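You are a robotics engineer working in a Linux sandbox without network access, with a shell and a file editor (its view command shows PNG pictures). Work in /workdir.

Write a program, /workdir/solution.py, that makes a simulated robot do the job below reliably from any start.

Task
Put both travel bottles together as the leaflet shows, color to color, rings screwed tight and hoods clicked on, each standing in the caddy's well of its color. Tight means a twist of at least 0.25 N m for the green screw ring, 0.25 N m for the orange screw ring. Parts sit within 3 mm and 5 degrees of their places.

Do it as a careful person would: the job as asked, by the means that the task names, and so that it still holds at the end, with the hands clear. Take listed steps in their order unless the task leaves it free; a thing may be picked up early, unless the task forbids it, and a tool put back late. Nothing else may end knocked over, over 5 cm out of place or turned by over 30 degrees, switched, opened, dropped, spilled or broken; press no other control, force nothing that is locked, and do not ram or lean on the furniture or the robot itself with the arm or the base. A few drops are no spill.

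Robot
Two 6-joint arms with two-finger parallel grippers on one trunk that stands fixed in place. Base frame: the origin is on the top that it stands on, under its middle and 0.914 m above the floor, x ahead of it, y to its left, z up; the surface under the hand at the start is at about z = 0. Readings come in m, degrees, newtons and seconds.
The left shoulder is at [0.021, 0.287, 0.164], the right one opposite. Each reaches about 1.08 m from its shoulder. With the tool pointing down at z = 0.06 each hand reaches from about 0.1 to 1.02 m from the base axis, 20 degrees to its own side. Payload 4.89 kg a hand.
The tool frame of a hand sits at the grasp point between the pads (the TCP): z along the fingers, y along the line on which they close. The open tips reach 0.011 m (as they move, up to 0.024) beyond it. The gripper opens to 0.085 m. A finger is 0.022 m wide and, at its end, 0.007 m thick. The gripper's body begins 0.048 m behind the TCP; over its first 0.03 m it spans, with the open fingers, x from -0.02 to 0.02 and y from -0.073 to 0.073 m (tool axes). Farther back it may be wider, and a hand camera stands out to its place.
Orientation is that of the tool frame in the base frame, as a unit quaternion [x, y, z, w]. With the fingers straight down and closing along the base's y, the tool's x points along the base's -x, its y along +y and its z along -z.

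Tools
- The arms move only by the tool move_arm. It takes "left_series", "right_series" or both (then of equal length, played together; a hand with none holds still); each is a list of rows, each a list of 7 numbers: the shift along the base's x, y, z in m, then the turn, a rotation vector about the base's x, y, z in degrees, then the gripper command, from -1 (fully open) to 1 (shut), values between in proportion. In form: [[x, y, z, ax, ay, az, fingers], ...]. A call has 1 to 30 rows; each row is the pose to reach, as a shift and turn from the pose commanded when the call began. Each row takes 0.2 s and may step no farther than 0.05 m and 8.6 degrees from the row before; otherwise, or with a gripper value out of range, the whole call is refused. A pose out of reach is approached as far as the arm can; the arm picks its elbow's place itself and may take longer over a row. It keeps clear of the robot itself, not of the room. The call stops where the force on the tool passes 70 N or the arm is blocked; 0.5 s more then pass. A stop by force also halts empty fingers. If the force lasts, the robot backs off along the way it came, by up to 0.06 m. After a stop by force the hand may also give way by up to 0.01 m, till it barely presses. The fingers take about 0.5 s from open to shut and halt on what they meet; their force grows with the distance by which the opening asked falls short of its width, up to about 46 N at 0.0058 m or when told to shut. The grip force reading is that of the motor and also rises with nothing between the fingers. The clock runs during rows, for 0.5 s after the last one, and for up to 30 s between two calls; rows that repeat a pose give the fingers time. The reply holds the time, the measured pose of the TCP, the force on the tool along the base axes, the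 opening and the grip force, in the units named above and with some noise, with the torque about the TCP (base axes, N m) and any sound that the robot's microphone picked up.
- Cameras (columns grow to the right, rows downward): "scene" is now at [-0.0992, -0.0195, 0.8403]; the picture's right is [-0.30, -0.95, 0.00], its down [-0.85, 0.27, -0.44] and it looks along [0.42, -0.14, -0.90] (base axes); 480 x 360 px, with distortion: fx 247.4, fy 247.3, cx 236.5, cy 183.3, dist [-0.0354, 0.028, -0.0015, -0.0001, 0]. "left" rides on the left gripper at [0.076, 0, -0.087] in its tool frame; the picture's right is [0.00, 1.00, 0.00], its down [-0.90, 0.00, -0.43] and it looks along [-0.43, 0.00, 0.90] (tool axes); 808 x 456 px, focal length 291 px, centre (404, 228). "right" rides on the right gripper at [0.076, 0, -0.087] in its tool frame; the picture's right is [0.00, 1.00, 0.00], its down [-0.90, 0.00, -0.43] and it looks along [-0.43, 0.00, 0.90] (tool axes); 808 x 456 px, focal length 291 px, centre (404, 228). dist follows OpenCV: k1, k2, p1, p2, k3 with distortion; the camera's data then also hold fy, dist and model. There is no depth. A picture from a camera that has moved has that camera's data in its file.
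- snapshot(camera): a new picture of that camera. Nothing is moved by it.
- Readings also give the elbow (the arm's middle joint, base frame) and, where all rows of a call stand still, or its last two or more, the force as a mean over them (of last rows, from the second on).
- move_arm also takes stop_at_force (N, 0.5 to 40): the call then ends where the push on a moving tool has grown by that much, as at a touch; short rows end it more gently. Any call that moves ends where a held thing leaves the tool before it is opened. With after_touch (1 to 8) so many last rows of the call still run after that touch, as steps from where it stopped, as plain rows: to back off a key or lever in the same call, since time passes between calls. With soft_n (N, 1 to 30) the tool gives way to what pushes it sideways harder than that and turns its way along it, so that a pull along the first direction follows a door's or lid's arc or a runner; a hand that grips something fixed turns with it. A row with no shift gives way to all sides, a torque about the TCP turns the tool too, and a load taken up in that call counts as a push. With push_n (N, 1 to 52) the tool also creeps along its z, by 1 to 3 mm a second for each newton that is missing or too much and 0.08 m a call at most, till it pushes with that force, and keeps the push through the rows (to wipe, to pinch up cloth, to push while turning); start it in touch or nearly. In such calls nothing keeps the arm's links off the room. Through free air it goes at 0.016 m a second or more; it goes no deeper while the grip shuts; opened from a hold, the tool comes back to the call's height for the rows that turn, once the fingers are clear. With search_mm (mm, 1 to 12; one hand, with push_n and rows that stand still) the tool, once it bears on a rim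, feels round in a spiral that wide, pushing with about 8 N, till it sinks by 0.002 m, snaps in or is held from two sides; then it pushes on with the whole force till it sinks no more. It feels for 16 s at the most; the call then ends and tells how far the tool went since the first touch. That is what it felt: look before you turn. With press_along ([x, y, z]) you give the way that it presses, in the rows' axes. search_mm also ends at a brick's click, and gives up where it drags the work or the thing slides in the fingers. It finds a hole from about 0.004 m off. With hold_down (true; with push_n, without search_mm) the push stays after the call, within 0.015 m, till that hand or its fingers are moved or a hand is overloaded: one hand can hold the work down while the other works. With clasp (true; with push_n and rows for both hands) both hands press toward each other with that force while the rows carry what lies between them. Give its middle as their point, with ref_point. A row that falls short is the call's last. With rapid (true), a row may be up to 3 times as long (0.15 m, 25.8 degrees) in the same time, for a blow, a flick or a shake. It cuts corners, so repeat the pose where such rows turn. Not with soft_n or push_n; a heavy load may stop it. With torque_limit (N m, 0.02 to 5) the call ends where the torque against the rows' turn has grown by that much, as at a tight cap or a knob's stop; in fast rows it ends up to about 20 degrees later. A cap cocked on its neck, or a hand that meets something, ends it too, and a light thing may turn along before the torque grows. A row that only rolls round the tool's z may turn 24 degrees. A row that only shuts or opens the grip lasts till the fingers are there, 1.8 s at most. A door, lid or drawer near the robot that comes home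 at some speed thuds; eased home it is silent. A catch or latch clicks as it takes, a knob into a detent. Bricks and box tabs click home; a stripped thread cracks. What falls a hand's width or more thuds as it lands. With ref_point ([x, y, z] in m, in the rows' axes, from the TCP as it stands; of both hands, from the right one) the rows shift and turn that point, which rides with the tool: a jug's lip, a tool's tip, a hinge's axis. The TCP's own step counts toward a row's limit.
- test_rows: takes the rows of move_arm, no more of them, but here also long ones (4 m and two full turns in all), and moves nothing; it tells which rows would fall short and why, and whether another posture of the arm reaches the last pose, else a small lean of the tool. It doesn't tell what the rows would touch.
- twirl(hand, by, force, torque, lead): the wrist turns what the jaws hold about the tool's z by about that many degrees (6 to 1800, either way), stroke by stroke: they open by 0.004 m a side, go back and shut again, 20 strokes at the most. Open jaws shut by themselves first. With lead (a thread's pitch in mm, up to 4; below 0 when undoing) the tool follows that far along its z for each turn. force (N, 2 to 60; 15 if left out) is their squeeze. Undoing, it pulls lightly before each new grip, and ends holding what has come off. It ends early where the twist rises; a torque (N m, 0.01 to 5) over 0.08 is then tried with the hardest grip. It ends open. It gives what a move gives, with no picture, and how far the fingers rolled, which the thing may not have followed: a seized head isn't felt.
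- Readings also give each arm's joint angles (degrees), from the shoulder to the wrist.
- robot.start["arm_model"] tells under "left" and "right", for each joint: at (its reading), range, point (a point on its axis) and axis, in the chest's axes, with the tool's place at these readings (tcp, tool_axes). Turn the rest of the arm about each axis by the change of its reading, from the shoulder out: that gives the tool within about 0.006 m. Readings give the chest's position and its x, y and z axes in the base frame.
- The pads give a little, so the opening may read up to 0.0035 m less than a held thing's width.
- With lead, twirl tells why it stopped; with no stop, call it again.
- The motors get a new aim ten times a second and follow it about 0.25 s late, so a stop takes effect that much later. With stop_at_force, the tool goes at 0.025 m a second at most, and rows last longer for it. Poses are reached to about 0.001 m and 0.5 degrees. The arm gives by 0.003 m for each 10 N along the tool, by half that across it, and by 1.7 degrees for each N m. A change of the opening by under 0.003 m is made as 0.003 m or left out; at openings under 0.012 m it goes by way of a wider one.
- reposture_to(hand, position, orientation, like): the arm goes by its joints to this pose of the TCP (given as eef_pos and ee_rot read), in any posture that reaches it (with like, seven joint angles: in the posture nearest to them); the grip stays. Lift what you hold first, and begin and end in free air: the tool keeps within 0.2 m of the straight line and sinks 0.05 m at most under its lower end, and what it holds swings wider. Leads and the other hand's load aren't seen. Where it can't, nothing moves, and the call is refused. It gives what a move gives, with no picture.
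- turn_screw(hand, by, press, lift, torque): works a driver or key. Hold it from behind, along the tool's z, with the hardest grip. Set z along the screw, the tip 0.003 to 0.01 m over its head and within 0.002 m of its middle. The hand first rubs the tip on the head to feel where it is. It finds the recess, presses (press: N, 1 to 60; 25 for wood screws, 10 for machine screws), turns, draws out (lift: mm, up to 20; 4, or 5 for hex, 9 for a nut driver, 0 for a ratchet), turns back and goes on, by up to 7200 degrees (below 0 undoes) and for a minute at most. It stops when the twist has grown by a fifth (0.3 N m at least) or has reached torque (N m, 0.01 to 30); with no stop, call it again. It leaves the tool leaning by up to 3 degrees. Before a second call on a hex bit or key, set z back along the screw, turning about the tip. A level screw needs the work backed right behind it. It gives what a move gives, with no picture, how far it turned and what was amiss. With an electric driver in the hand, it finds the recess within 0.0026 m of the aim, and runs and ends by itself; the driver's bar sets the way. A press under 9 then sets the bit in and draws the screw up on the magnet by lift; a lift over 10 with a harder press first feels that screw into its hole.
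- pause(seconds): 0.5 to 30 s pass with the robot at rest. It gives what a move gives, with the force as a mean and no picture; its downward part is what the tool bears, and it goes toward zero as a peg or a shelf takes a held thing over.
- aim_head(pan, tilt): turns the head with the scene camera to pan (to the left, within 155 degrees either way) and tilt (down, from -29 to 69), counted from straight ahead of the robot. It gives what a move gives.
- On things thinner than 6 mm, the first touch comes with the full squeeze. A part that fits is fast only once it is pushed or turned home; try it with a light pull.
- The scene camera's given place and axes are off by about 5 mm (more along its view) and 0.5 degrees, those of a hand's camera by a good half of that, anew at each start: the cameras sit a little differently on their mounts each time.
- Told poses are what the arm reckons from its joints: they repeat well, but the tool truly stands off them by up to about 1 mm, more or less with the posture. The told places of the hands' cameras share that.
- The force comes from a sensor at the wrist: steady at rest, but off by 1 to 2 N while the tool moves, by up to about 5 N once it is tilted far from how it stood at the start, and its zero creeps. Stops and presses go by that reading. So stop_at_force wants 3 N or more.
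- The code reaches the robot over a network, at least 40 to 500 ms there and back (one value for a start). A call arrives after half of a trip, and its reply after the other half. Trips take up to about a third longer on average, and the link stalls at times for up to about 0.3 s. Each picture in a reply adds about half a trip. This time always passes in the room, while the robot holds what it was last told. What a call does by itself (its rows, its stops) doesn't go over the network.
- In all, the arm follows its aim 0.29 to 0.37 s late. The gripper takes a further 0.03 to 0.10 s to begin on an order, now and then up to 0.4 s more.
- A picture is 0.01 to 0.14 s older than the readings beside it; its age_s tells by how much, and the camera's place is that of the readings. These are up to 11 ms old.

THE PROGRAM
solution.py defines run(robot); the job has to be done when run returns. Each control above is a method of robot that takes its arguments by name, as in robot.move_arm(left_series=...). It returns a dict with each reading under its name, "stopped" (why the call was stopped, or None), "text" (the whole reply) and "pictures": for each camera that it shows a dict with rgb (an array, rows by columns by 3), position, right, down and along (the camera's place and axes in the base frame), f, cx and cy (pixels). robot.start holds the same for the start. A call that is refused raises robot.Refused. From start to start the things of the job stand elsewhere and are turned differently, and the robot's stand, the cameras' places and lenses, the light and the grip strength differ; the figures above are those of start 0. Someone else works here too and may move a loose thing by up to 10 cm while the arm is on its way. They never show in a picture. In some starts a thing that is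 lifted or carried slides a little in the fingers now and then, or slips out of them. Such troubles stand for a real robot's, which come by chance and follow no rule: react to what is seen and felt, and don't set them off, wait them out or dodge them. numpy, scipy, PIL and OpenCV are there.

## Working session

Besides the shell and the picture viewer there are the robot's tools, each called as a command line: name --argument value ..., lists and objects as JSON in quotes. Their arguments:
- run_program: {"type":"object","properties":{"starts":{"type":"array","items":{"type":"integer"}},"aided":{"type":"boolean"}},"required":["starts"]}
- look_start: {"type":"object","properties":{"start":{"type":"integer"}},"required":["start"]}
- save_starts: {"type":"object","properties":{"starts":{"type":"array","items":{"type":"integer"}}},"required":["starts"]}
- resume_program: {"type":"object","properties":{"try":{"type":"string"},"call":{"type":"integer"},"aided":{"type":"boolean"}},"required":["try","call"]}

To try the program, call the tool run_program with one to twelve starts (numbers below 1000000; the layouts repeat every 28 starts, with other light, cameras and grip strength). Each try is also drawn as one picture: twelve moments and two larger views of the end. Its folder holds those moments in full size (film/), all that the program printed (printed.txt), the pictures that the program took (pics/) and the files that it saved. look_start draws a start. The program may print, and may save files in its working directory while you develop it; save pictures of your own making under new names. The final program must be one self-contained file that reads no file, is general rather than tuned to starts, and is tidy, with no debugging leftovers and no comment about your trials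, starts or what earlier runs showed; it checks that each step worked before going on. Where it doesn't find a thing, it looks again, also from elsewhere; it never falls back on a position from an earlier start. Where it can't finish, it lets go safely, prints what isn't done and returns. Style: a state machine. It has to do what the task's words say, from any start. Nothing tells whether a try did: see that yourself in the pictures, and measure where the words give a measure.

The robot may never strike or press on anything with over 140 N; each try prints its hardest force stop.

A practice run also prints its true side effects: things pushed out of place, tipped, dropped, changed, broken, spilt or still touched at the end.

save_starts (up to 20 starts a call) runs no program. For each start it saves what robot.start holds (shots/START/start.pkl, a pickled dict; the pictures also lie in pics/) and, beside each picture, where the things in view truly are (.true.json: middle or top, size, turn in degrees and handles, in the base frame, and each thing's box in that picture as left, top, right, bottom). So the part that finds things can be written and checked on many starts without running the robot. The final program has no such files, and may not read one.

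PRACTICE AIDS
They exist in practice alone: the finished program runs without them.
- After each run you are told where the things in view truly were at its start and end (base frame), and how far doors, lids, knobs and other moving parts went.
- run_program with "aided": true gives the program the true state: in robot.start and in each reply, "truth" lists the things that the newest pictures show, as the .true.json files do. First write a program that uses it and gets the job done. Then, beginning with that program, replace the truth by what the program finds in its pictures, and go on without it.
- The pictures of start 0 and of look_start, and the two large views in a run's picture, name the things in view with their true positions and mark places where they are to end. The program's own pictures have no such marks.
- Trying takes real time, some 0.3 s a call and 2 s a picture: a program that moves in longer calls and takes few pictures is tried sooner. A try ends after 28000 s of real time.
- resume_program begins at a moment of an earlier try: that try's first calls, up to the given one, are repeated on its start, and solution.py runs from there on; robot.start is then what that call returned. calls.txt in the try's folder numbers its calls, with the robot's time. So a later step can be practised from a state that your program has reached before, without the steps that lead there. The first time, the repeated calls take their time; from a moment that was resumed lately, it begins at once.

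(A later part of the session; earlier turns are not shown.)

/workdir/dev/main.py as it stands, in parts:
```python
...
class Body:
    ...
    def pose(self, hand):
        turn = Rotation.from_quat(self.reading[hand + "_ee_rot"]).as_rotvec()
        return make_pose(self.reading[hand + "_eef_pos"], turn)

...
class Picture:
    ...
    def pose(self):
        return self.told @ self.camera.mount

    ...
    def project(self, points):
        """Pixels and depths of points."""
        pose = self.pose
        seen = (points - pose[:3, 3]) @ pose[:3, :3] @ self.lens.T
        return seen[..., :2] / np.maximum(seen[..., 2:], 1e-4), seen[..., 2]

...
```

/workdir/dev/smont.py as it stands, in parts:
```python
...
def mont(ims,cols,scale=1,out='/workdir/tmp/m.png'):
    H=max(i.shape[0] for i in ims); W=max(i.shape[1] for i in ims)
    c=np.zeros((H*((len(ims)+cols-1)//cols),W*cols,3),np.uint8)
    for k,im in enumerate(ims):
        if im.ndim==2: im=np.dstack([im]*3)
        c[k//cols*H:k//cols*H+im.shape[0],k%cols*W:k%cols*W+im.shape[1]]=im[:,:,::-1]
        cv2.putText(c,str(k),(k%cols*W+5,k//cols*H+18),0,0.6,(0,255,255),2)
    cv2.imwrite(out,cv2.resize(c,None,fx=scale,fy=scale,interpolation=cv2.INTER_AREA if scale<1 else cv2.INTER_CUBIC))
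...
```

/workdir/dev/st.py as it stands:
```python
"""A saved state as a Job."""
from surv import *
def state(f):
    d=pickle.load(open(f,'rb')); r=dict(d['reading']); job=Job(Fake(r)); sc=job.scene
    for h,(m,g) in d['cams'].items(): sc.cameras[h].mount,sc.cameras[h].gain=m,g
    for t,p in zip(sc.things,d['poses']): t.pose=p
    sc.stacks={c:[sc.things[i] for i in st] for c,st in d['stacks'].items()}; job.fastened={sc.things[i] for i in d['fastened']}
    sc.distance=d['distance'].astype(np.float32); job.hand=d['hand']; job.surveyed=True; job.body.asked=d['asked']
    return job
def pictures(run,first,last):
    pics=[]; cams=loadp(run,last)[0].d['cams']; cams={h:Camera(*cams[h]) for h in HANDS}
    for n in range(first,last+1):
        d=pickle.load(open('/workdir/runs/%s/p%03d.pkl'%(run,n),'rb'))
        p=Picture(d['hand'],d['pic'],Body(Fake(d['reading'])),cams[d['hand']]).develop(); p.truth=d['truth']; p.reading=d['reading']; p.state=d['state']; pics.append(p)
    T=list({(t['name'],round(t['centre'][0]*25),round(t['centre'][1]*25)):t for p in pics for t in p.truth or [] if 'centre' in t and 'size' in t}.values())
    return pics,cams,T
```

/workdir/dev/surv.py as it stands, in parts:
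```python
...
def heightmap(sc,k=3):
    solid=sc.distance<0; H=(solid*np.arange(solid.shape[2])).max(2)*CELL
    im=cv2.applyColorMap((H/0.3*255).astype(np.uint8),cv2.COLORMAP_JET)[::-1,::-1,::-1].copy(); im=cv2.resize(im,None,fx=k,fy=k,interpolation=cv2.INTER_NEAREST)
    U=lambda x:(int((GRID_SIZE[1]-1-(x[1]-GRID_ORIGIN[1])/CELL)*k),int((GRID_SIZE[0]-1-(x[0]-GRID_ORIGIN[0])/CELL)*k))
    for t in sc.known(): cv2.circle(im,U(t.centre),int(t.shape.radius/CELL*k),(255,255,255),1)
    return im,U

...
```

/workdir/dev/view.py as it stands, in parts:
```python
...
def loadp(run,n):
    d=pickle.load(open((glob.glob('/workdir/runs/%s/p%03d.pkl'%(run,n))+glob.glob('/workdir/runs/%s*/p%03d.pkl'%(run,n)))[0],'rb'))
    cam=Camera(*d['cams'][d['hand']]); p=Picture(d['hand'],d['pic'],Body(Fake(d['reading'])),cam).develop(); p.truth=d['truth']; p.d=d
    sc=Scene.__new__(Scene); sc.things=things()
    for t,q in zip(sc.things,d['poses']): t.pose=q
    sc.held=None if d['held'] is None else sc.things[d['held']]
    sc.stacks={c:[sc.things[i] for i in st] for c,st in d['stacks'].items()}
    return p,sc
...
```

run_program --starts '[0,3,4,5,6,7,9,10,11,12,24,26]' --aided true

```text
start 0: the program ran to its end; ended at 987 s after 494 calls; force stops 0; side effects: none; picture: runs/026_start0/film.png
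truly, at the start (base frame, m): bottle caddy middle [0.267, -0.042, 0.019], turned 36.0 degrees; green travel bottle middle [0.17, -0.491, 0.053], turned -55.0 degrees; bottle vent middle [0.481, -0.125, 0.036], turned 10.0 degrees; orange travel bottle middle [0.119, 0.106, 0.053], turned 126.0 degrees; bottle vent middle [0.575, -0.192, 0.036], turned -57.0 degrees; bottle teat middle [0.208, 0.133, 0.02], turned 169.0 degrees; green screw ring middle [0.254, -0.354, 0.01], turned 29.0 degrees; green bottle hood middle [0.068, -0.21, 0.028], turned 77.0 degrees; orange screw ring middle [0.282, 0.229, 0.01], turned 67.0 degrees; orange bottle hood middle [0.239, -0.247, 0.028], turned 81.0 degrees; scanner cradle plug middle [0.68, 0.03, 0.068], turned 90.0 degrees; bottle leaflet middle [0.498, 0.217, 0.133], turned -93.0 degrees; stretch wrap roll middle [0.75, -0.4, 0.075], turned 90.0 degrees; scanner cradle cord middle [0.738, 0.023, 0.011]; label printer plug middle [0.68, -0.21, 0.068], turned 90.0 degrees; packing tape roll middle [0.78, -0.52, 0.024], turned 90.0 degrees
truly, at the end (base frame, m): bottle caddy middle [0.267, -0.042, 0.019], turned 36.0 degrees; green travel bottle middle [0.226, -0.071, 0.059], turned 55.0 degrees; bottle vent middle [0.226, -0.071, 0.089], turned 30.0 degrees; bottle teat middle [0.36, -0.482, 0.02], turned -83.0 degrees; orange travel bottle middle [0.307, -0.012, 0.059], turned 95.0 degrees; bottle vent middle [0.575, -0.192, 0.036], turned -57.0 degrees; bottle teat middle [0.208, 0.133, 0.02], turned 169.0 degrees; green screw ring middle [0.254, -0.354, 0.01], turned 29.0 degrees; green bottle hood middle [0.068, -0.21, 0.028], turned 77.0 degrees; orange screw ring middle [0.282, 0.229, 0.01], turned 67.0 degrees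; orange bottle hood middle [0.239, -0.247, 0.028], turned 81.0 degrees; sealed water bottle middle [0.65, 0.49, 0.101], turned 90.0 degrees; drying stand middle [0.43, -0.325, 0.034], turned -90.0 degrees; bottle leaflet middle [0.498, 0.217, 0.133], turned -93.0 degrees; stretch wrap roll middle [0.75, -0.4, 0.075], turned 90.0 degrees; card terminal plug middle [0.68, 0.25, 0.068], turned 90.0 degrees
truly, parts that move: label roll cover turns from 0 (shut) to 100 (open) degrees: -0 at the start, -0 to -0 on the way, -0 at the end; label text dial turns from -60 (shut) to 60 (open) degrees: -60 at the start, -60 to -60 on the way, -60 at the end; wrap top drawer slides from 0 (shut) to 430 (open) mm: 0 at the start, 0 to 0 on the way, 0 at the end; wrap second drawer slides from 0 (shut) to 430 (open) mm: 0 at the start, 0 to 0 on the way, 0 at the end; serving drawer slides from 0 (shut) to 430 (open) mm: 0 at the start, 0 to 0 on the way, 0 at the end; scan button slides from 0 (shut) to 2 (open) mm: -0 at the start, -0 to -0 on the way, -0 at the end
Setback: I find no clear grasp for a vent.
Setback: I find no clear grasp for a vent.
Setback: I find no clear grasp for a vent.
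Setback: I find no clear grasp for a vent.
Setback: I find no clear grasp for a vent.
Setback: I find no clear grasp for a vent.
Setback: I find no clear grasp for a vent.
Setback: I find no clear grasp for a vent.
Setback: I find no clear grasp for a vent.
Setback: I find no clear grasp for a vent.
Setback: I find no clear grasp for a vent.
Not done for the green bottle: put in the teat, put in the ring, put in the hood.
Not done for the orange bottle: put in the vent, put in the teat, put in the ring, put in the hood.

start 3: the program ran to its end; ended at 599 s after 344 calls; force stops 0; side effects: none; picture: runs/026_start3/film.png
truly, at the start (base frame, m): bottle caddy middle [0.432, -0.031, 0.019], turned -93.0 degrees; green travel bottle middle [0.23, -0.079, 0.053], turned -149.0 degrees; bottle vent middle [0.311, -0.308, 0.036], turned 32.0 degrees; bottle teat middle [0.385, -0.365, 0.02], turned -157.0 degrees; orange travel bottle middle [0.227, 0.106, 0.053], turned 115.0 degrees; bottle vent middle [0.065, -0.069, 0.036], turned 82.0 degrees; bottle teat middle [0.3, 0.255, 0.02], turned 9.0 degrees; green screw ring middle [0.311, -0.211, 0.01], turned 23.0 degrees; green bottle hood middle [0.215, -0.399, 0.028], turned 79.0 degrees; orange screw ring middle [0.328, 0.141, 0.01], turned -166.0 degrees; orange bottle hood middle [0.571, -0.315, 0.028], turned -19.0 degrees; scanner cradle plug middle [0.68, 0.13, 0.068], turned 90.0 degrees; label printer plug middle [0.68, -0.11, 0.068], turned 90.0 degrees; scanner cradle cord middle [0.738, 0.123, 0.011]; drying stand middle [0.43, -0.225, 0.034], turned -90.0 degrees; bottle leaflet middle [0.484, 0.32, 0.133], turned -90.0 degrees
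truly, at the end (base frame, m): bottle caddy middle [0.432, -0.032, 0.019], turned -94.0 degrees; green travel bottle middle [0.435, 0.019, 0.059], turned -138.0 degrees; bottle vent middle [0.429, -0.081, 0.089], turned 53.0 degrees; bottle teat middle [0.429, -0.081, 0.133], turned -126.0 degrees; orange travel bottle middle [0.429, -0.081, 0.059], turned 76.0 degrees; bottle teat middle [0.434, 0.019, 0.133], turned -12.0 degrees; green screw ring middle [0.435, 0.019, 0.108], turned -173.0 degrees; green bottle hood middle [0.435, 0.019, 0.131], turned -172.0 degrees; orange screw ring middle [0.429, -0.081, 0.108], turned -31.0 degrees; orange bottle hood middle [0.429, -0.081, 0.131], turned 11.0 degrees; bottle leaflet middle [0.484, 0.32, 0.133], turned -90.0 degrees; sealed water bottle middle [0.65, 0.59, 0.101], turned 90.0 degrees; pothos cutting middle [0.496, -0.736, 0.115], turned 90.0 degrees; drying stand middle [0.43, -0.225, 0.034], turned -90.0 degrees; glass plant bowl middle [0.495, -0.75, 0.063], turned 90.0 degrees
truly, parts that move: label roll cover turns from 0 (shut) to 100 (open) degrees: -0 at the start, -0 to -0 on the way, -0 at the end; label text dial turns from -60 (shut) to 60 (open) degrees: -60 at the start, -60 to -60 on the way, -60 at the end; wrap top drawer slides from 0 (shut) to 430 (open) mm: 0 at the start, 0 to 0 on the way, 0 at the end; serving drawer slides from 0 (shut) to 430 (open) mm: 0 at the start, 0 to 0 on the way, 0 at the end; wrap second drawer slides from 0 (shut) to 430 (open) mm: 0 at the start, 0 to 0 on the way, 0 at the end
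Both bottles are put together and stand in their wells.

start 4: the program ran to its end; ended at 1256 s after 532 calls; force stops 0; side effects: none; picture: runs/026_start4/film.png
truly, at the start (base frame, m): bottle caddy middle [0.306, -0.067, 0.019], turned -16.0 degrees; green travel bottle middle [0.138, -0.05, 0.053], turned 165.0 degrees; bottle vent middle [0.349, 0.049, 0.036], turned -7.0 degrees; bottle teat middle [0.528, -0.023, 0.02], turned -69.0 degrees; orange travel bottle middle [0.003, 0.107, 0.053], turned 109.0 degrees; bottle vent middle [0.489, -0.285, 0.036], turned 111.0 degrees; bottle teat middle [0.272, 0.061, 0.02], turned -55.0 degrees; green screw ring middle [0.143, -0.192, 0.01], turned 80.0 degrees; orange screw ring middle [0.232, 0.39, 0.01], turned 167.0 degrees; orange bottle hood middle [0.294, -0.27, 0.028], turned -156.0 degrees; label printer plug middle [0.63, -0.11, 0.068], turned 90.0 degrees; stretch wrap roll middle [0.7, -0.3, 0.075], turned 90.0 degrees; packing tape roll middle [0.73, -0.42, 0.024], turned 90.0 degrees; pothos cutting middle [0.446, -0.736, 0.115], turned 90.0 degrees; drying stand middle [0.38, -0.225, 0.034], turned -90.0 degrees; scanner cradle cord middle [0.688, 0.123, 0.011]
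truly, at the end (base frame, m): bottle caddy middle [0.306, -0.067, 0.019], turned -16.0 degrees; green travel bottle middle [0.258, -0.053, 0.059], turned 174.0 degrees; bottle vent middle [0.258, -0.054, 0.089], turned -7.0 degrees; bottle teat middle [0.528, -0.023, 0.02], turned -69.0 degrees; orange travel bottle middle [0.354, -0.08, 0.059], turned 138.0 degrees; bottle vent middle [0.354, -0.081, 0.089], turned 141.0 degrees; bottle teat middle [0.258, -0.054, 0.133], turned -66.0 degrees; green screw ring middle [0.143, -0.192, 0.01], turned 80.0 degrees; green bottle hood middle [0.273, -0.466, 0.028], turned -35.0 degrees; orange bottle hood middle [0.294, -0.27, 0.028], turned -156.0 degrees; bottle leaflet middle [0.421, 0.337, 0.133], turned -91.0 degrees; sealed water bottle middle [0.6, 0.59, 0.101], turned 90.0 degrees; card terminal plug middle [0.63, 0.35, 0.068], turned 90.0 degrees; pothos cutting middle [0.446, -0.736, 0.115], turned 90.0 degrees; stretch wrap roll middle [0.7, -0.3, 0.075], turned 90.0 degrees; drying stand middle [0.38, -0.225, 0.034], turned -90.0 degrees
truly, parts that move: label roll cover turns from 0 (shut) to 100 (open) degrees: -0 at the start, -0 to -0 on the way, -0 at the end; scan button slides from 0 (shut) to 2 (open) mm: -0 at the start, -0 to -0 on the way, -0 at the end; serving drawer slides from 0 (shut) to 430 (open) mm: 0 at the start, 0 to 0 on the way, 0 at the end; wrap top drawer slides from 0 (shut) to 430 (open) mm: 0 at the start, 0 to 0 on the way, 0 at the end; label printer print button slides from 0 (shut) to 2 (open) mm: -0 at the start, -0 to -0 on the way, -0 at the end; label text dial turns from -60 (shut) to 60 (open) degrees: -60 at the start, -60 to -60 on the way, -60 at the end
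Setback: I find no clear grasp for a teat.
Setback: I find no clear grasp for a teat.
Setback: I find no clear grasp for a teat.
Setback: I find no clear grasp for a teat.
Setback: I find no clear grasp for a teat.
Setback: I find no clear grasp for a teat.
Setback: I find no clear grasp for a teat.
Setback: I find no clear grasp for a teat.
Setback: I find no clear grasp for a teat.
Setback: I find no clear grasp for a teat.
Setback: I find no clear grasp for a teat.
Not done for the green bottle: put in the ring, put in the hood.
Not done for the orange bottle: put in the teat, put in the ring, put in the hood.

start 5: the program ran to its end; ended at 606 s after 343 calls; force stops 0; side effects: none; picture: runs/026_start5/film.png
truly, at the start (base frame, m): bottle caddy middle [0.252, -0.122, 0.019], turned -147.0 degrees; green travel bottle middle [0.208, -0.282, 0.053], turned -59.0 degrees; bottle vent middle [0.338, -0.254, 0.036], turned 158.0 degrees; bottle teat middle [0.427, -0.503, 0.02], turned -178.0 degrees; orange travel bottle middle [0.182, 0.016, 0.053], turned 166.0 degrees; bottle vent middle [0.522, -0.16, 0.036], turned 71.0 degrees; bottle teat middle [0.139, 0.277, 0.02], turned -7.0 degrees; green screw ring middle [0.191, -0.55, 0.01], turned 119.0 degrees; green bottle hood middle [0.243, -0.401, 0.028], turned 35.0 degrees; orange screw ring middle [0.172, 0.158, 0.01], turned -37.0 degrees; orange bottle hood middle [0.345, -0.396, 0.028], turned -159.0 degrees; drying stand middle [0.43, -0.325, 0.034], turned -90.0 degrees; bottle leaflet middle [0.43, 0.227, 0.133], turned -74.0 degrees; label printer cord middle [0.752, -0.217, 0.011]
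truly, at the end (base frame, m): bottle caddy middle [0.253, -0.122, 0.019], turned -148.0 degrees; green travel bottle middle [0.297, -0.095, 0.059], turned -47.0 degrees; bottle teat middle [0.296, -0.095, 0.133], turned -113.0 degrees; orange travel bottle middle [0.212, -0.149, 0.059], turned 136.0 degrees; bottle vent middle [0.296, -0.095, 0.089], turned 86.0 degrees; bottle teat middle [0.211, -0.149, 0.133], turned -144.0 degrees; green screw ring middle [0.297, -0.095, 0.108], turned 42.0 degrees; green bottle hood middle [0.297, -0.095, 0.131], turned 95.0 degrees; orange screw ring middle [0.212, -0.149, 0.108], turned 95.0 degrees; orange bottle hood middle [0.212, -0.149, 0.131], turned -100.0 degrees; sealed water bottle middle [0.65, 0.49, 0.101], turned 90.0 degrees; drying stand middle [0.43, -0.325, 0.034], turned -90.0 degrees; bottle leaflet middle [0.43, 0.227, 0.133], turned -74.0 degrees; stretch wrap roll middle [0.75, -0.4, 0.075], turned 90.0 degrees
truly, parts that move: label roll cover turns from 0 (shut) to 100 (open) degrees: -0 at the start, -0 to -0 on the way, -0 at the end; scan button slides from 0 (shut) to 2 (open) mm: -0 at the start, -0 to -0 on the way, -0 at the end; wrap top drawer slides from 0 (shut) to 430 (open) mm: 0 at the start, 0 to 0 on the way, 0 at the end; serving drawer slides from 0 (shut) to 430 (open) mm: 0 at the start, 0 to 0 on the way, 0 at the end; wrap second drawer slides from 0 (shut) to 430 (open) mm: 0 at the start, 0 to 0 on the way, 0 at the end
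Both bottles are put together and stand in their wells.

start 6: the program ran to its end; ended at 653 s after 344 calls; force stops 0; side effects: none; picture: runs/026_start6/film.png
truly, at the start (base frame, m): bottle caddy middle [0.231, -0.022, 0.019], turned 140.0 degrees; green travel bottle middle [0.385, -0.077, 0.053], turned -74.0 degrees; bottle vent middle [0.577, -0.234, 0.036], turned 33.0 degrees; bottle teat middle [0.326, -0.371, 0.02], turned -123.0 degrees; orange travel bottle middle [0.211, 0.409, 0.053], turned 179.0 degrees; bottle vent middle [0.456, 0.023, 0.036], turned 74.0 degrees; bottle teat middle [0.271, 0.31, 0.02], turned -18.0 degrees; green screw ring middle [0.215, -0.377, 0.01], turned 108.0 degrees; orange screw ring middle [0.176, 0.304, 0.01], turned 52.0 degrees; orange bottle hood middle [0.228, -0.237, 0.028], turned -94.0 degrees; bottle leaflet middle [0.491, 0.323, 0.133], turned -88.0 degrees; drying stand middle [0.43, -0.225, 0.034], turned -90.0 degrees; stretch wrap roll middle [0.75, -0.3, 0.075], turned 90.0 degrees; scanner cradle cord middle [0.738, 0.123, 0.011]; label printer cord middle [0.752, -0.118, 0.011]; sealed water bottle middle [0.65, 0.59, 0.101], turned 90.0 degrees
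truly, at the end (base frame, m): bottle caddy middle [0.234, -0.024, 0.019], turned 140.0 degrees; green travel bottle middle [0.272, -0.055, 0.059], turned -91.0 degrees; bottle vent middle [0.195, 0.009, 0.089], turned 73.0 degrees; orange travel bottle middle [0.196, 0.009, 0.059], turned -10.0 degrees; bottle vent middle [0.272, -0.055, 0.089], turned 45.0 degrees; green screw ring middle [0.272, -0.055, 0.108], turned -79.0 degrees; green bottle hood middle [0.272, -0.055, 0.131], turned 105.0 degrees; orange screw ring middle [0.196, 0.009, 0.108], turned 162.0 degrees; orange bottle hood middle [0.196, 0.009, 0.131], turned -74.0 degrees; bottle leaflet middle [0.491, 0.323, 0.133], turned -88.0 degrees; pothos cutting middle [0.496, -0.736, 0.115], turned 90.0 degrees; drying stand middle [0.43, -0.225, 0.034], turned -90.0 degrees; glass plant bowl middle [0.495, -0.75, 0.063], turned 90.0 degrees
truly, parts that move: label roll cover turns from 0 (shut) to 100 (open) degrees: -0 at the start, -0 to -0 on the way, -0 at the end; scan button slides from 0 (shut) to 2 (open) mm: -0 at the start, -0 to -0 on the way, -0 at the end
Setback: the orange bottle stopped 6 mm short of its place.
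Both bottles are put together and stand in their wells.

start 7: the program ran to its end; ended at 714 s after 341 calls; force stops 0; side effects: none; picture: runs/026_start7/film.png
truly, at the start (base frame, m): bottle caddy middle [0.228, -0.052, 0.019], turned 80.0 degrees; green travel bottle middle [0.366, -0.098, 0.053], turned -83.0 degrees; bottle vent middle [0.402, -0.019, 0.036], turned -169.0 degrees; bottle teat middle [0.534, -0.284, 0.02], turned 90.0 degrees; orange travel bottle middle [0.112, 0.067, 0.053], turned 13.0 degrees; bottle vent middle [0.449, -0.471, 0.036], turned -178.0 degrees; bottle teat middle [0.055, 0.269, 0.02], turned 179.0 degrees; green screw ring middle [0.016, -0.289, 0.01], turned -7.0 degrees; green bottle hood middle [0.185, -0.228, 0.028], turned -92.0 degrees; orange screw ring middle [0.254, 0.105, 0.01], turned 13.0 degrees; orange bottle hood middle [0.278, -0.253, 0.028], turned -79.0 degrees; scanner cradle plug middle [0.63, 0.08, 0.068], turned 90.0 degrees; stretch wrap roll middle [0.7, -0.35, 0.075], turned 90.0 degrees; card terminal plug middle [0.63, 0.3, 0.068], turned 90.0 degrees; bottle leaflet middle [0.412, 0.284, 0.133], turned -90.0 degrees; scanner cradle cord middle [0.688, 0.073, 0.011]
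truly, at the end (base frame, m): bottle caddy middle [0.228, -0.054, 0.019], turned 79.0 degrees; green travel bottle middle [0.218, -0.103, 0.059], turned -106.0 degrees; bottle vent middle [0.217, -0.103, 0.089], turned -180.0 degrees; bottle teat middle [0.217, -0.103, 0.133], turned 111.0 degrees; orange travel bottle middle [0.238, -0.006, 0.059], turned -19.0 degrees; bottle vent middle [0.238, -0.005, 0.089], turned -110.0 degrees; bottle teat middle [0.238, -0.005, 0.133], turned 171.0 degrees; green screw ring middle [0.218, -0.103, 0.108], turned -174.0 degrees; green bottle hood middle [0.218, -0.103, 0.131], turned -82.0 degrees; orange screw ring middle [0.238, -0.006, 0.108], turned 163.0 degrees; orange bottle hood middle [0.238, -0.006, 0.131], turned -40.0 degrees; sealed water bottle middle [0.6, 0.54, 0.101], turned 90.0 degrees; bottle leaflet middle [0.412, 0.284, 0.133], turned -90.0 degrees; stretch wrap roll middle [0.7, -0.35, 0.075], turned 90.0 degrees; drying stand middle [0.38, -0.275, 0.034], turned -90.0 degrees; pothos cutting middle [0.446, -0.786, 0.115], turned 90.0 degrees
truly, parts that move: label roll cover turns from 0 (shut) to 100 (open) degrees: -0 at the start, -0 to -0 on the way, -0 at the end; label text dial turns from -60 (shut) to 60 (open) degrees: -60 at the start, -60 to -60 on the way, -60 at the end; scan button slides from 0 (shut) to 2 (open) mm: -0 at the start, -0 to -0 on the way, -0 at the end
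Both bottles are put together and stand in their wells.

start 9: the program ran to its end; ended at 723 s after 361 calls; force stops 0; side effects: none; picture: runs/026_start9/film.png
truly, at the start (base frame, m): bottle caddy middle [0.197, -0.04, 0.019], turned -143.0 degrees; green travel bottle middle [0.406, -0.004, 0.053], turned 160.0 degrees; bottle vent middle [0.207, -0.192, 0.036], turned -171.0 degrees; bottle teat middle [0.561, -0.181, 0.02], turned 88.0 degrees; orange travel bottle middle [0.266, 0.328, 0.053], turned -114.0 degrees; bottle vent middle [0.508, -0.283, 0.036], turned 133.0 degrees; bottle teat middle [0.116, 0.162, 0.02], turned -71.0 degrees; green screw ring middle [0.314, -0.268, 0.01], turned 67.0 degrees; green bottle hood middle [0.172, -0.279, 0.028], turned 88.0 degrees; orange screw ring middle [0.286, 0.147, 0.01], turned 90.0 degrees; orange bottle hood middle [0.403, -0.406, 0.028], turned 41.0 degrees; scanner cradle plug middle [0.68, 0.13, 0.068], turned 90.0 degrees; label printer plug middle [0.68, -0.11, 0.068], turned 90.0 degrees; scanner cradle cord middle [0.738, 0.123, 0.011]; stretch wrap roll middle [0.75, -0.3, 0.075], turned 90.0 degrees; label printer cord middle [0.752, -0.118, 0.011]
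truly, at the end (base frame, m): bottle caddy middle [0.196, -0.041, 0.019], turned -144.0 degrees; green travel bottle middle [0.236, -0.011, 0.059], turned 163.0 degrees; bottle vent middle [0.156, -0.071, 0.089], turned -150.0 degrees; orange travel bottle middle [0.156, -0.07, 0.059], turned 168.0 degrees; bottle vent middle [0.236, -0.011, 0.089], turned 177.0 degrees; green screw ring middle [0.236, -0.011, 0.108], turned -93.0 degrees; green bottle hood middle [0.236, -0.011, 0.131], turned 127.0 degrees; orange screw ring middle [0.156, -0.07, 0.108], turned -105.0 degrees; orange bottle hood middle [0.156, -0.07, 0.131], turned 111.0 degrees; bottle leaflet middle [0.462, 0.289, 0.133], turned -98.0 degrees; sealed water bottle middle [0.65, 0.59, 0.101], turned 90.0 degrees; pothos cutting middle [0.496, -0.736, 0.115], turned 90.0 degrees; drying stand middle [0.43, -0.225, 0.034], turned -90.0 degrees; glass plant bowl middle [0.495, -0.75, 0.063], turned 90.0 degrees
truly, parts that move: label roll cover turns from 0 (shut) to 100 (open) degrees: -0 at the start, -0 to -0 on the way, -0 at the end; scan button slides from 0 (shut) to 2 (open) mm: -0 at the start, -0 to -0 on the way, -0 at the end; serving drawer slides from 0 (shut) to 430 (open) mm: 0 at the start, 0 to 0 on the way, 0 at the end; wrap top drawer slides from 0 (shut) to 430 (open) mm: 0 at the start, 0 to 0 on the way, 0 at the end; wrap second drawer slides from 0 (shut) to 430 (open) mm: 0 at the start, 0 to 0 on the way, 0 at the end
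Setback: the green ring is not where it was.
Both bottles are put together and stand in their wells.

start 10: the program ran to its end; ended at 576 s after 339 calls; force stops 0; side effects: none; picture: runs/026_start10/film.png
truly, at the start (base frame, m): bottle caddy middle [0.292, 0.011, 0.019], turned -92.0 degrees; green travel bottle middle [0.395, 0.097, 0.053], turned 36.0 degrees; bottle vent middle [0.201, -0.169, 0.036], turned 141.0 degrees; bottle teat middle [0.31, -0.329, 0.02], turned 36.0 degrees; orange travel bottle middle [0.265, 0.173, 0.053], turned 128.0 degrees; bottle vent middle [0.428, -0.004, 0.036], turned -167.0 degrees; bottle teat middle [0.287, 0.306, 0.02], turned 95.0 degrees; green screw ring middle [0.127, 0.036, 0.01], turned 119.0 degrees; green bottle hood middle [0.3, -0.434, 0.028], turned 71.0 degrees; orange screw ring middle [0.163, 0.276, 0.01], turned 135.0 degrees; orange bottle hood middle [0.224, -0.291, 0.028], turned -120.0 degrees; scanner cradle plug middle [0.63, 0.18, 0.068], turned 90.0 degrees; label printer plug middle [0.63, -0.06, 0.068], turned 90.0 degrees; scanner cradle cord middle [0.688, 0.173, 0.011]; stretch wrap roll middle [0.7, -0.25, 0.075], turned 90.0 degrees; bottle leaflet middle [0.443, 0.368, 0.133], turned -89.0 degrees
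truly, at the end (base frame, m): bottle caddy middle [0.293, 0.01, 0.019], turned -92.0 degrees; green travel bottle middle [0.296, 0.06, 0.059], turned 37.0 degrees; bottle vent middle [0.291, -0.04, 0.089], turned 142.0 degrees; bottle teat middle [0.296, 0.061, 0.133], turned 80.0 degrees; orange travel bottle middle [0.291, -0.04, 0.059], turned 99.0 degrees; bottle vent middle [0.296, 0.06, 0.089], turned -159.0 degrees; bottle teat middle [0.291, -0.04, 0.133], turned 33.0 degrees; green screw ring middle [0.296, 0.06, 0.108], turned -60.0 degrees; green bottle hood middle [0.296, 0.06, 0.131], turned 143.0 degrees; orange screw ring middle [0.291, -0.04, 0.108], turned -90.0 degrees; orange bottle hood middle [0.291, -0.04, 0.131], turned -91.0 degrees; bottle leaflet middle [0.443, 0.368, 0.133], turned -89.0 degrees; pothos cutting middle [0.446, -0.686, 0.115], turned 90.0 degrees; glass plant bowl middle [0.445, -0.7, 0.063], turned 90.0 degrees; stretch wrap roll middle [0.7, -0.25, 0.075], turned 90.0 degrees
truly, parts that move: label roll cover turns from 0 (shut) to 100 (open) degrees: -0 at the start, -0 to -0 on the way, -0 at the end; scan button slides from 0 (shut) to 2 (open) mm: -0 at the start, -0 to -0 on the way, -0 at the end; label text dial turns from -60 (shut) to 60 (open) degrees: -60 at the start, -60 to -60 on the way, -60 at the end
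Both bottles are put together and stand in their wells.

start 11: the program ran to its end; ended at 628 s after 347 calls; force stops 0; side effects: none; picture: runs/026_start11/film.png
truly, at the start (base frame, m): bottle caddy middle [0.391, -0.066, 0.019], turned 176.0 degrees; green travel bottle middle [0.195, 0.011, 0.053], turned 27.0 degrees; bottle vent middle [0.343, -0.197, 0.036], turned -16.0 degrees; bottle teat middle [0.288, -0.386, 0.02], turned -84.0 degrees; orange travel bottle middle [0.167, 0.156, 0.053], turned -175.0 degrees; bottle vent middle [0.559, -0.235, 0.036], turned 85.0 degrees; bottle teat middle [0.301, 0.067, 0.02], turned -103.0 degrees; green screw ring middle [0.247, -0.153, 0.01], turned -86.0 degrees; green bottle hood middle [0.018, -0.227, 0.028], turned 58.0 degrees; orange screw ring middle [0.279, 0.4, 0.01], turned 58.0 degrees; orange bottle hood middle [0.238, -0.286, 0.028], turned -66.0 degrees; stretch wrap roll middle [0.75, -0.3, 0.075], turned 90.0 degrees; packing tape roll middle [0.78, -0.42, 0.024], turned 90.0 degrees; pothos cutting middle [0.496, -0.736, 0.115], turned 90.0 degrees; glass plant bowl middle [0.495, -0.75, 0.063], turned 90.0 degrees; drying stand middle [0.43, -0.225, 0.034], turned -90.0 degrees
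truly, at the end (base frame, m): bottle caddy middle [0.393, -0.067, 0.019], turned 175.0 degrees; green travel bottle middle [0.444, -0.071, 0.059], turned -9.0 degrees; bottle vent middle [0.444, -0.071, 0.089], turned -11.0 degrees; orange travel bottle middle [0.345, -0.063, 0.059], turned 175.0 degrees; bottle vent middle [0.344, -0.063, 0.089], turned 107.0 degrees; green screw ring middle [0.444, -0.071, 0.108], turned 100.0 degrees; green bottle hood middle [0.444, -0.071, 0.131], turned 17.0 degrees; orange screw ring middle [0.345, -0.063, 0.108], turned 142.0 degrees; orange bottle hood middle [0.345, -0.063, 0.131], turned -45.0 degrees; bottle leaflet middle [0.459, 0.354, 0.133], turned -89.0 degrees; sealed water bottle middle [0.65, 0.59, 0.101], turned 90.0 degrees; pothos cutting middle [0.496, -0.736, 0.115], turned 90.0 degrees; drying stand middle [0.43, -0.225, 0.034], turned -90.0 degrees; glass plant bowl middle [0.495, -0.75, 0.063], turned 90.0 degrees
truly, parts that move: label roll cover turns from 0 (shut) to 100 (open) degrees: -0 at the start, -0 to -0 on the way, -0 at the end; scan button slides from 0 (shut) to 2 (open) mm: -0 at the start, -0 to -0 on the way, -0 at the end; serving drawer slides from 0 (shut) to 430 (open) mm: 0 at the start, 0 to 0 on the way, 0 at the end; wrap top drawer slides from 0 (shut) to 430 (open) mm: 0 at the start, 0 to 0 on the way, 0 at the end; wrap second drawer slides from 0 (shut) to 430 (open) mm: 0 at the start, 0 to 0 on the way, 0 at the end
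Both bottles are put together and stand in their wells.

start 12: the program ran to its end; ended at 756 s after 365 calls; force stops 0; side effects: none; picture: runs/026_start12/film.png
truly, at the start (base frame, m): bottle caddy middle [0.321, 0.002, 0.019], turned -89.0 degrees; green travel bottle middle [0.425, -0.063, 0.053], turned 98.0 degrees; bottle vent middle [0.428, 0.014, 0.036], turned -95.0 degrees; bottle teat middle [0.135, -0.32, 0.02], turned 130.0 degrees; orange travel bottle middle [0.169, 0.106, 0.053], turned -152.0 degrees; bottle vent middle [0.386, -0.377, 0.036], turned -56.0 degrees; bottle teat middle [0.306, 0.281, 0.02], turned -60.0 degrees; green screw ring middle [0.238, -0.206, 0.01], turned -87.0 degrees; green bottle hood middle [0.04, -0.178, 0.028], turned -75.0 degrees; orange screw ring middle [0.206, 0.2, 0.01], turned 154.0 degrees; orange bottle hood middle [0.202, -0.113, 0.028], turned 98.0 degrees; card terminal plug middle [0.68, 0.35, 0.068], turned 90.0 degrees; bottle leaflet middle [0.499, 0.322, 0.133], turned -91.0 degrees; sealed water bottle middle [0.65, 0.59, 0.101], turned 90.0 degrees; card terminal cord middle [0.752, 0.422, 0.009]; scanner cradle plug middle [0.68, 0.13, 0.068], turned 90.0 degrees
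truly, at the end (base frame, m): bottle caddy middle [0.322, 0.002, 0.019], turned -89.0 degrees; green travel bottle middle [0.322, 0.052, 0.059], turned 110.0 degrees; orange travel bottle middle [0.324, -0.049, 0.059], turned 164.0 degrees; bottle vent middle [0.323, -0.049, 0.089], turned -24.0 degrees; green screw ring middle [0.322, 0.052, 0.108], turned 108.0 degrees; green bottle hood middle [0.322, 0.052, 0.131], turned -85.0 degrees; orange screw ring middle [0.324, -0.049, 0.108], turned -68.0 degrees; orange bottle hood middle [0.324, -0.049, 0.131], turned 107.0 degrees; bottle leaflet middle [0.499, 0.322, 0.133], turned -91.0 degrees; sealed water bottle middle [0.65, 0.59, 0.101], turned 90.0 degrees; pothos cutting middle [0.496, -0.736, 0.115], turned 90.0 degrees; drying stand middle [0.43, -0.225, 0.034], turned -90.0 degrees; glass plant bowl middle [0.495, -0.75, 0.063], turned 90.0 degrees
truly, parts that move: label roll cover turns from 0 (shut) to 100 (open) degrees: -0 at the start, -0 to -0 on the way, -0 at the end; serving drawer slides from 0 (shut) to 430 (open) mm: 0 at the start, 0 to 0 on the way, 0 at the end
Setback: the right hand was stopped on its way out: stopped in row 6 (right hand): the held thing left the tool; the commanded pose is now the measured one.
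Both bottles are put together and stand in their wells.

start 24: the program ran to its end; ended at 762 s after 374 calls; force stops 0; side effects: none; picture: runs/026_start24/film.png
truly, at the start (base frame, m): bottle caddy middle [0.405, 0.003, 0.019], turned 178.0 degrees; green travel bottle middle [0.541, -0.152, 0.053], turned -78.0 degrees; bottle vent middle [0.243, -0.075, 0.036], turned 159.0 degrees; bottle teat middle [0.449, -0.098, 0.02], turned 114.0 degrees; orange travel bottle middle [0.272, 0.101, 0.053], turned -177.0 degrees; bottle vent middle [0.349, -0.15, 0.036], turned 146.0 degrees; bottle teat middle [0.165, 0.208, 0.02], turned 60.0 degrees; green screw ring middle [0.445, -0.373, 0.01], turned -68.0 degrees; green bottle hood middle [0.253, -0.259, 0.028], turned 173.0 degrees; orange screw ring middle [0.136, 0.121, 0.01], turned 41.0 degrees; orange bottle hood middle [0.344, -0.272, 0.028], turned 80.0 degrees; stretch wrap roll middle [0.75, -0.3, 0.075], turned 90.0 degrees; packing tape roll middle [0.78, -0.42, 0.024], turned 90.0 degrees; scanner cradle cord middle [0.738, 0.123, 0.011]; label printer plug middle [0.68, -0.11, 0.068], turned 90.0 degrees; bottle leaflet middle [0.461, 0.363, 0.133], turned -80.0 degrees
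truly, at the end (base frame, m): bottle caddy middle [0.406, 0.003, 0.019], turned 178.0 degrees; green travel bottle middle [0.457, 0.002, 0.059], turned -35.0 degrees; bottle vent middle [0.355, 0.005, 0.089], turned 171.0 degrees; orange travel bottle middle [0.356, 0.005, 0.059], turned 155.0 degrees; bottle vent middle [0.457, 0.002, 0.089], turned 166.0 degrees; green screw ring middle [0.457, 0.002, 0.108], turned 139.0 degrees; green bottle hood middle [0.457, 0.002, 0.131], turned -157.0 degrees; orange screw ring middle [0.356, 0.005, 0.108], turned 179.0 degrees; orange bottle hood middle [0.356, 0.005, 0.131], turned 105.0 degrees; bottle leaflet middle [0.461, 0.363, 0.133], turned -80.0 degrees; sealed water bottle middle [0.65, 0.59, 0.101], turned 90.0 degrees; pothos cutting middle [0.496, -0.736, 0.115], turned 90.0 degrees; drying stand middle [0.43, -0.225, 0.034], turned -90.0 degrees; glass plant bowl middle [0.495, -0.75, 0.063], turned 90.0 degrees
truly, parts that move: scan button slides from 0 (shut) to 2 (open) mm: -0 at the start, -0 to -0 on the way, -0 at the end; label roll cover turns from 0 (shut) to 100 (open) degrees: -0 at the start, -0 to -0 on the way, -0 at the end; wrap top drawer slides from 0 (shut) to 430 (open) mm: 0 at the start, 0 to 0 on the way, 0 at the end; wrap second drawer slides from 0 (shut) to 430 (open) mm: 0 at the start, 0 to 0 on the way, 0 at the end
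Setback: the green bottle stopped 5 mm short of its place.
Setback: the left hand was stopped on its way out: stopped in row 6 (left hand): the held thing left the tool; the commanded pose is now the measured one.
Both bottles are put together and stand in their wells.

start 26: the program ran to its end; ended at 700 s after 370 calls; force stops 0; side effects: none; picture: runs/026_start26/film.png
truly, at the start (base frame, m): bottle caddy middle [0.312, -0.142, 0.019], turned 101.0 degrees; green travel bottle middle [0.259, 0.105, 0.053], turned -77.0 degrees; bottle vent middle [0.408, 0.073, 0.036], turned -14.0 degrees; bottle teat middle [0.271, 0.017, 0.02], turned 180.0 degrees; orange travel bottle middle [0.057, 0.192, 0.053], turned -56.0 degrees; bottle vent middle [0.449, -0.277, 0.036], turned -78.0 degrees; bottle teat middle [0.195, 0.226, 0.02], turned 61.0 degrees; green screw ring middle [0.069, -0.1, 0.01], turned -97.0 degrees; orange screw ring middle [0.33, 0.349, 0.01], turned 66.0 degrees; orange bottle hood middle [0.334, -0.334, 0.028], turned -76.0 degrees; stretch wrap roll middle [0.75, -0.2, 0.075], turned 90.0 degrees; packing tape roll middle [0.78, -0.32, 0.024], turned 90.0 degrees; label printer plug middle [0.68, -0.01, 0.068], turned 90.0 degrees; drying stand middle [0.43, -0.125, 0.034], turned -90.0 degrees; label roll cover middle [0.878, -0.03, 0.111], turned to -0.0 degrees (shut 0.0, open 100.0); label printer cord middle [0.752, -0.018, 0.011]
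truly, at the end (base frame, m): bottle caddy middle [0.314, -0.142, 0.019], turned 101.0 degrees; green travel bottle middle [0.325, -0.191, 0.059], turned -125.0 degrees; bottle teat middle [0.325, -0.191, 0.133], turned 139.0 degrees; orange travel bottle middle [0.305, -0.093, 0.059], turned -101.0 degrees; bottle vent middle [0.325, -0.191, 0.089], turned -68.0 degrees; bottle teat middle [0.305, -0.092, 0.133], turned 38.0 degrees; green screw ring middle [0.325, -0.191, 0.108], turned 27.0 degrees; green bottle hood middle [0.325, -0.191, 0.131], turned 78.0 degrees; orange screw ring middle [0.305, -0.093, 0.108], turned 163.0 degrees; orange bottle hood middle [0.305, -0.093, 0.131], turned -26.0 degrees; bottle leaflet middle [0.497, 0.378, 0.133], turned -93.0 degrees; pothos cutting middle [0.496, -0.636, 0.115], turned 90.0 degrees; glass plant bowl middle [0.495, -0.65, 0.063], turned 90.0 degrees
truly, parts that move: label roll cover turns from 0 (shut) to 100 (open) degrees: -0 at the start, -0 to -0 on the way, -0 at the end; label text dial turns from -60 (shut) to 60 (open) degrees: -60 at the start, -60 to -60 on the way, -60 at the end; serving drawer slides from 0 (shut) to 430 (open) mm: 0 at the start, 0 to 0 on the way, 0 at the end; wrap top drawer slides from 0 (shut) to 430 (open) mm: 0 at the start, 0 to 0 on the way, 0 at the end; wrap second drawer slides from 0 (shut) to 430 (open) mm: 0 at the start, 0 to 0 on the way, 0 at the end
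Both bottles are put together and stand in their wells.
```

```bash
cd /workdir && cat tmp/t57.py; cat tmp/t59.py; ls runs/026_start0/s*.pkl runs/026_start4/s*.pkl
```

```text
import sys; sys.path.insert(0,'/workdir/dev'); sys.path.insert(0,'/workdir/tmp')
from t55 import *
def stand_points(T):
    t=[t for t in T if 'drying' in t['name']][0]; a=np.radians(t['yaw']); u=np.array([np.cos(a),np.sin(a),0]); v=np.cross(UP,u); c=np.array(t['centre'])*[1,1,0]
    return np.array([c+s*u*t['size'][0]/2+w*v*0.022+UP*t['size'][2] for s in np.linspace(-0.9,0.9,7) for w in (-1,0,1)]),t
def dist(sc,P): return ndimage.map_coordinates(sc.distance,((P-GRID_ORIGIN)/CELL).T,order=1)
if __name__=='__main__':
  ims=[]
  for f in sorted(glob.glob('/workdir/runs/024_*'),key=lambda f:int(f.split('start')[1])):
    sc,T=surveyed(rname(f)); P,t=stand_points(T); L=leaflet_points(T)
    near=min((np.linalg.norm((th.centre-P)[:,:2],axis=1).min()-th.shape.radius,str(th)) for th in sc.known())
    print(rname(f),np.round(t['centre'],2),'stand',np.sort(1000*dist(sc,P))[[0,10,-1]].round(),'leaflet',np.sort(1000*dist(sc,L))[[-20,-5,-1]].round(),'nearest part %.3f %s'%near)
    im,U=heightmap(sc,2)
    for x in P: cv2.circle(im,U(x),1,(255,0,255),-1)
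    cv2.putText(im,rname(f),(40,18),0,0.6,(255,255,255),2); ims.append(im)
  mont(ims,3,1,out='/workdir/tmp/m.png')
import sys; sys.path.insert(0,'/workdir/dev')
from st import *
for f in sys.argv[1:]:
    job=state(f); t0=time.time()
    try:
        r=job.choose(); t=job.transfer; print(r.__name__,t.thing,t.hand,t.tries,t.cost,'%.0fs'%(time.time()-t0))
    except Trouble as e: print(e,'%.0fs'%(time.time()-t0))
runs/026_start0/s051.pkl
runs/026_start0/s071.pkl
runs/026_start0/s089.pkl
runs/026_start0/s108.pkl
runs/026_start0/s120.pkl
runs/026_start0/s162.pkl
runs/026_start0/s201.pkl
runs/026_start0/s244.pkl
runs/026_start0/s282.pkl
runs/026_start0/s324.pkl
runs/026_start0/s368.pkl
runs/026_start0/s409.pkl
runs/026_start0/s450.pkl
runs/026_start0/s493.pkl
runs/026_start4/s051.pkl
runs/026_start4/s068.pkl
runs/026_start4/s089.pkl
runs/026_start4/s110.pkl
runs/026_start4/s129.pkl
runs/026_start4/s146.pkl
runs/026_start4/s158.pkl
runs/026_start4/s200.pkl
runs/026_start4/s239.pkl
runs/026_start4/s282.pkl
runs/026_start4/s320.pkl
runs/026_start4/s362.pkl
runs/026_start4/s406.pkl
runs/026_start4/s447.pkl
runs/026_start4/s488.pkl
runs/026_start4/s531.pkl
```

```bash
cd /workdir && grep -n "def heightmap" -A16 dev/*.py | head -30; cat > tmp/t63.py <<'EOF'
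import sys; sys.path.insert(0,'/workdir/dev')
from st import *
ims=[]
for f in sys.argv[1:]:
    job=state(f); sc=job.scene; im,U=heightmap(sc,3); cv2.putText(im,f[-20:],(40,18),0,0.6,(255,255,255),2); ims.append(im)
mont(ims,len(ims),1,out='/workdir/tmp/m.png')
EOF
OMP_NUM_THREADS=1 python3 tmp/t63.py runs/026_start0/s108.pkl runs/026_start4/s146.pkl
```

```text
dev/surv.py:31:def heightmap(sc,k=3):
dev/surv.py-32-    solid=sc.distance<0; H=(solid*np.arange(solid.shape[2])).max(2)*CELL
dev/surv.py-33-    im=cv2.applyColorMap((H/0.3*255).astype(np.uint8),cv2.COLORMAP_JET)[::-1,::-1,::-1].copy(); im=cv2.resize(im,None,fx=k,fy=k,interpolation=cv2.INTER_NEAREST)
dev/surv.py-34-    U=lambda x:(int((GRID_SIZE[1]-1-(x[1]-GRID_ORIGIN[1])/CELL)*k),int((GRID_SIZE[0]-1-(x[0]-GRID_ORIGIN[0])/CELL)*k))
dev/surv.py-35-    for t in sc.known(): cv2.circle(im,U(t.centre),int(t.shape.radius/CELL*k),(255,255,255),1)
dev/surv.py-36-    return im,U
dev/surv.py-37-
dev/surv.py-38-def carve(pics,bare,things):
dev/surv.py-39-    c=Carving(); c.add(pics,bare,things); return c.solid(things)
```

View /workdir/tmp/m.png

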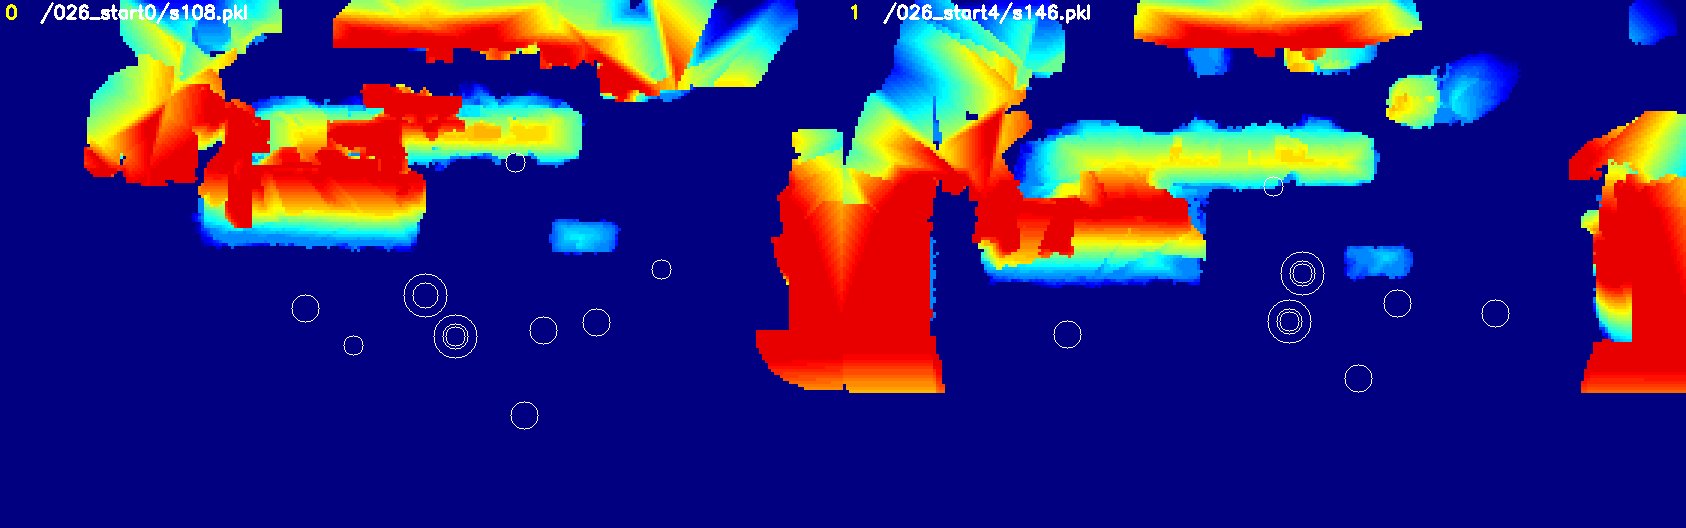

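```bash
cd /workdir && cat > tmp/t64.py <<'EOF'
import sys; sys.path.insert(0,'/workdir/dev')
from st import *
run=sys.argv[1]; x=np.array(list(map(float,sys.argv[2].split(',')))); ims=[]
for n in range(int(sys.argv[3]),int(sys.argv[4])+1):
    p,sc=loadp(run,n); px,d=p.project(x)
    if d>0.1 and 30<px[0]<778 and 20<px[1]<436:
        k=d/0.45*3; M=np.array([[k,0,170-k*px[0]],[0,k,140-k*px[1]]])
        im=cv2.warpAffine(np.clip(p.rgb*1.2,0,255).astype(np.uint8),M,(340,280),flags=cv2.INTER_CUBIC); cv2.putText(im,'%d %s'%(n,p.pose[:3,3].round(2)),(30,18),0,0.45,(255,255,0),1); ims.append(im)
mont(ims[:15],5,1,out='/workdir/tmp/m.png')
EOF
OMP_NUM_THREADS=1 python3 tmp/t64.py 026_start0 0.575,-0.192,0.03 1 24
```

```text
(no output)
```

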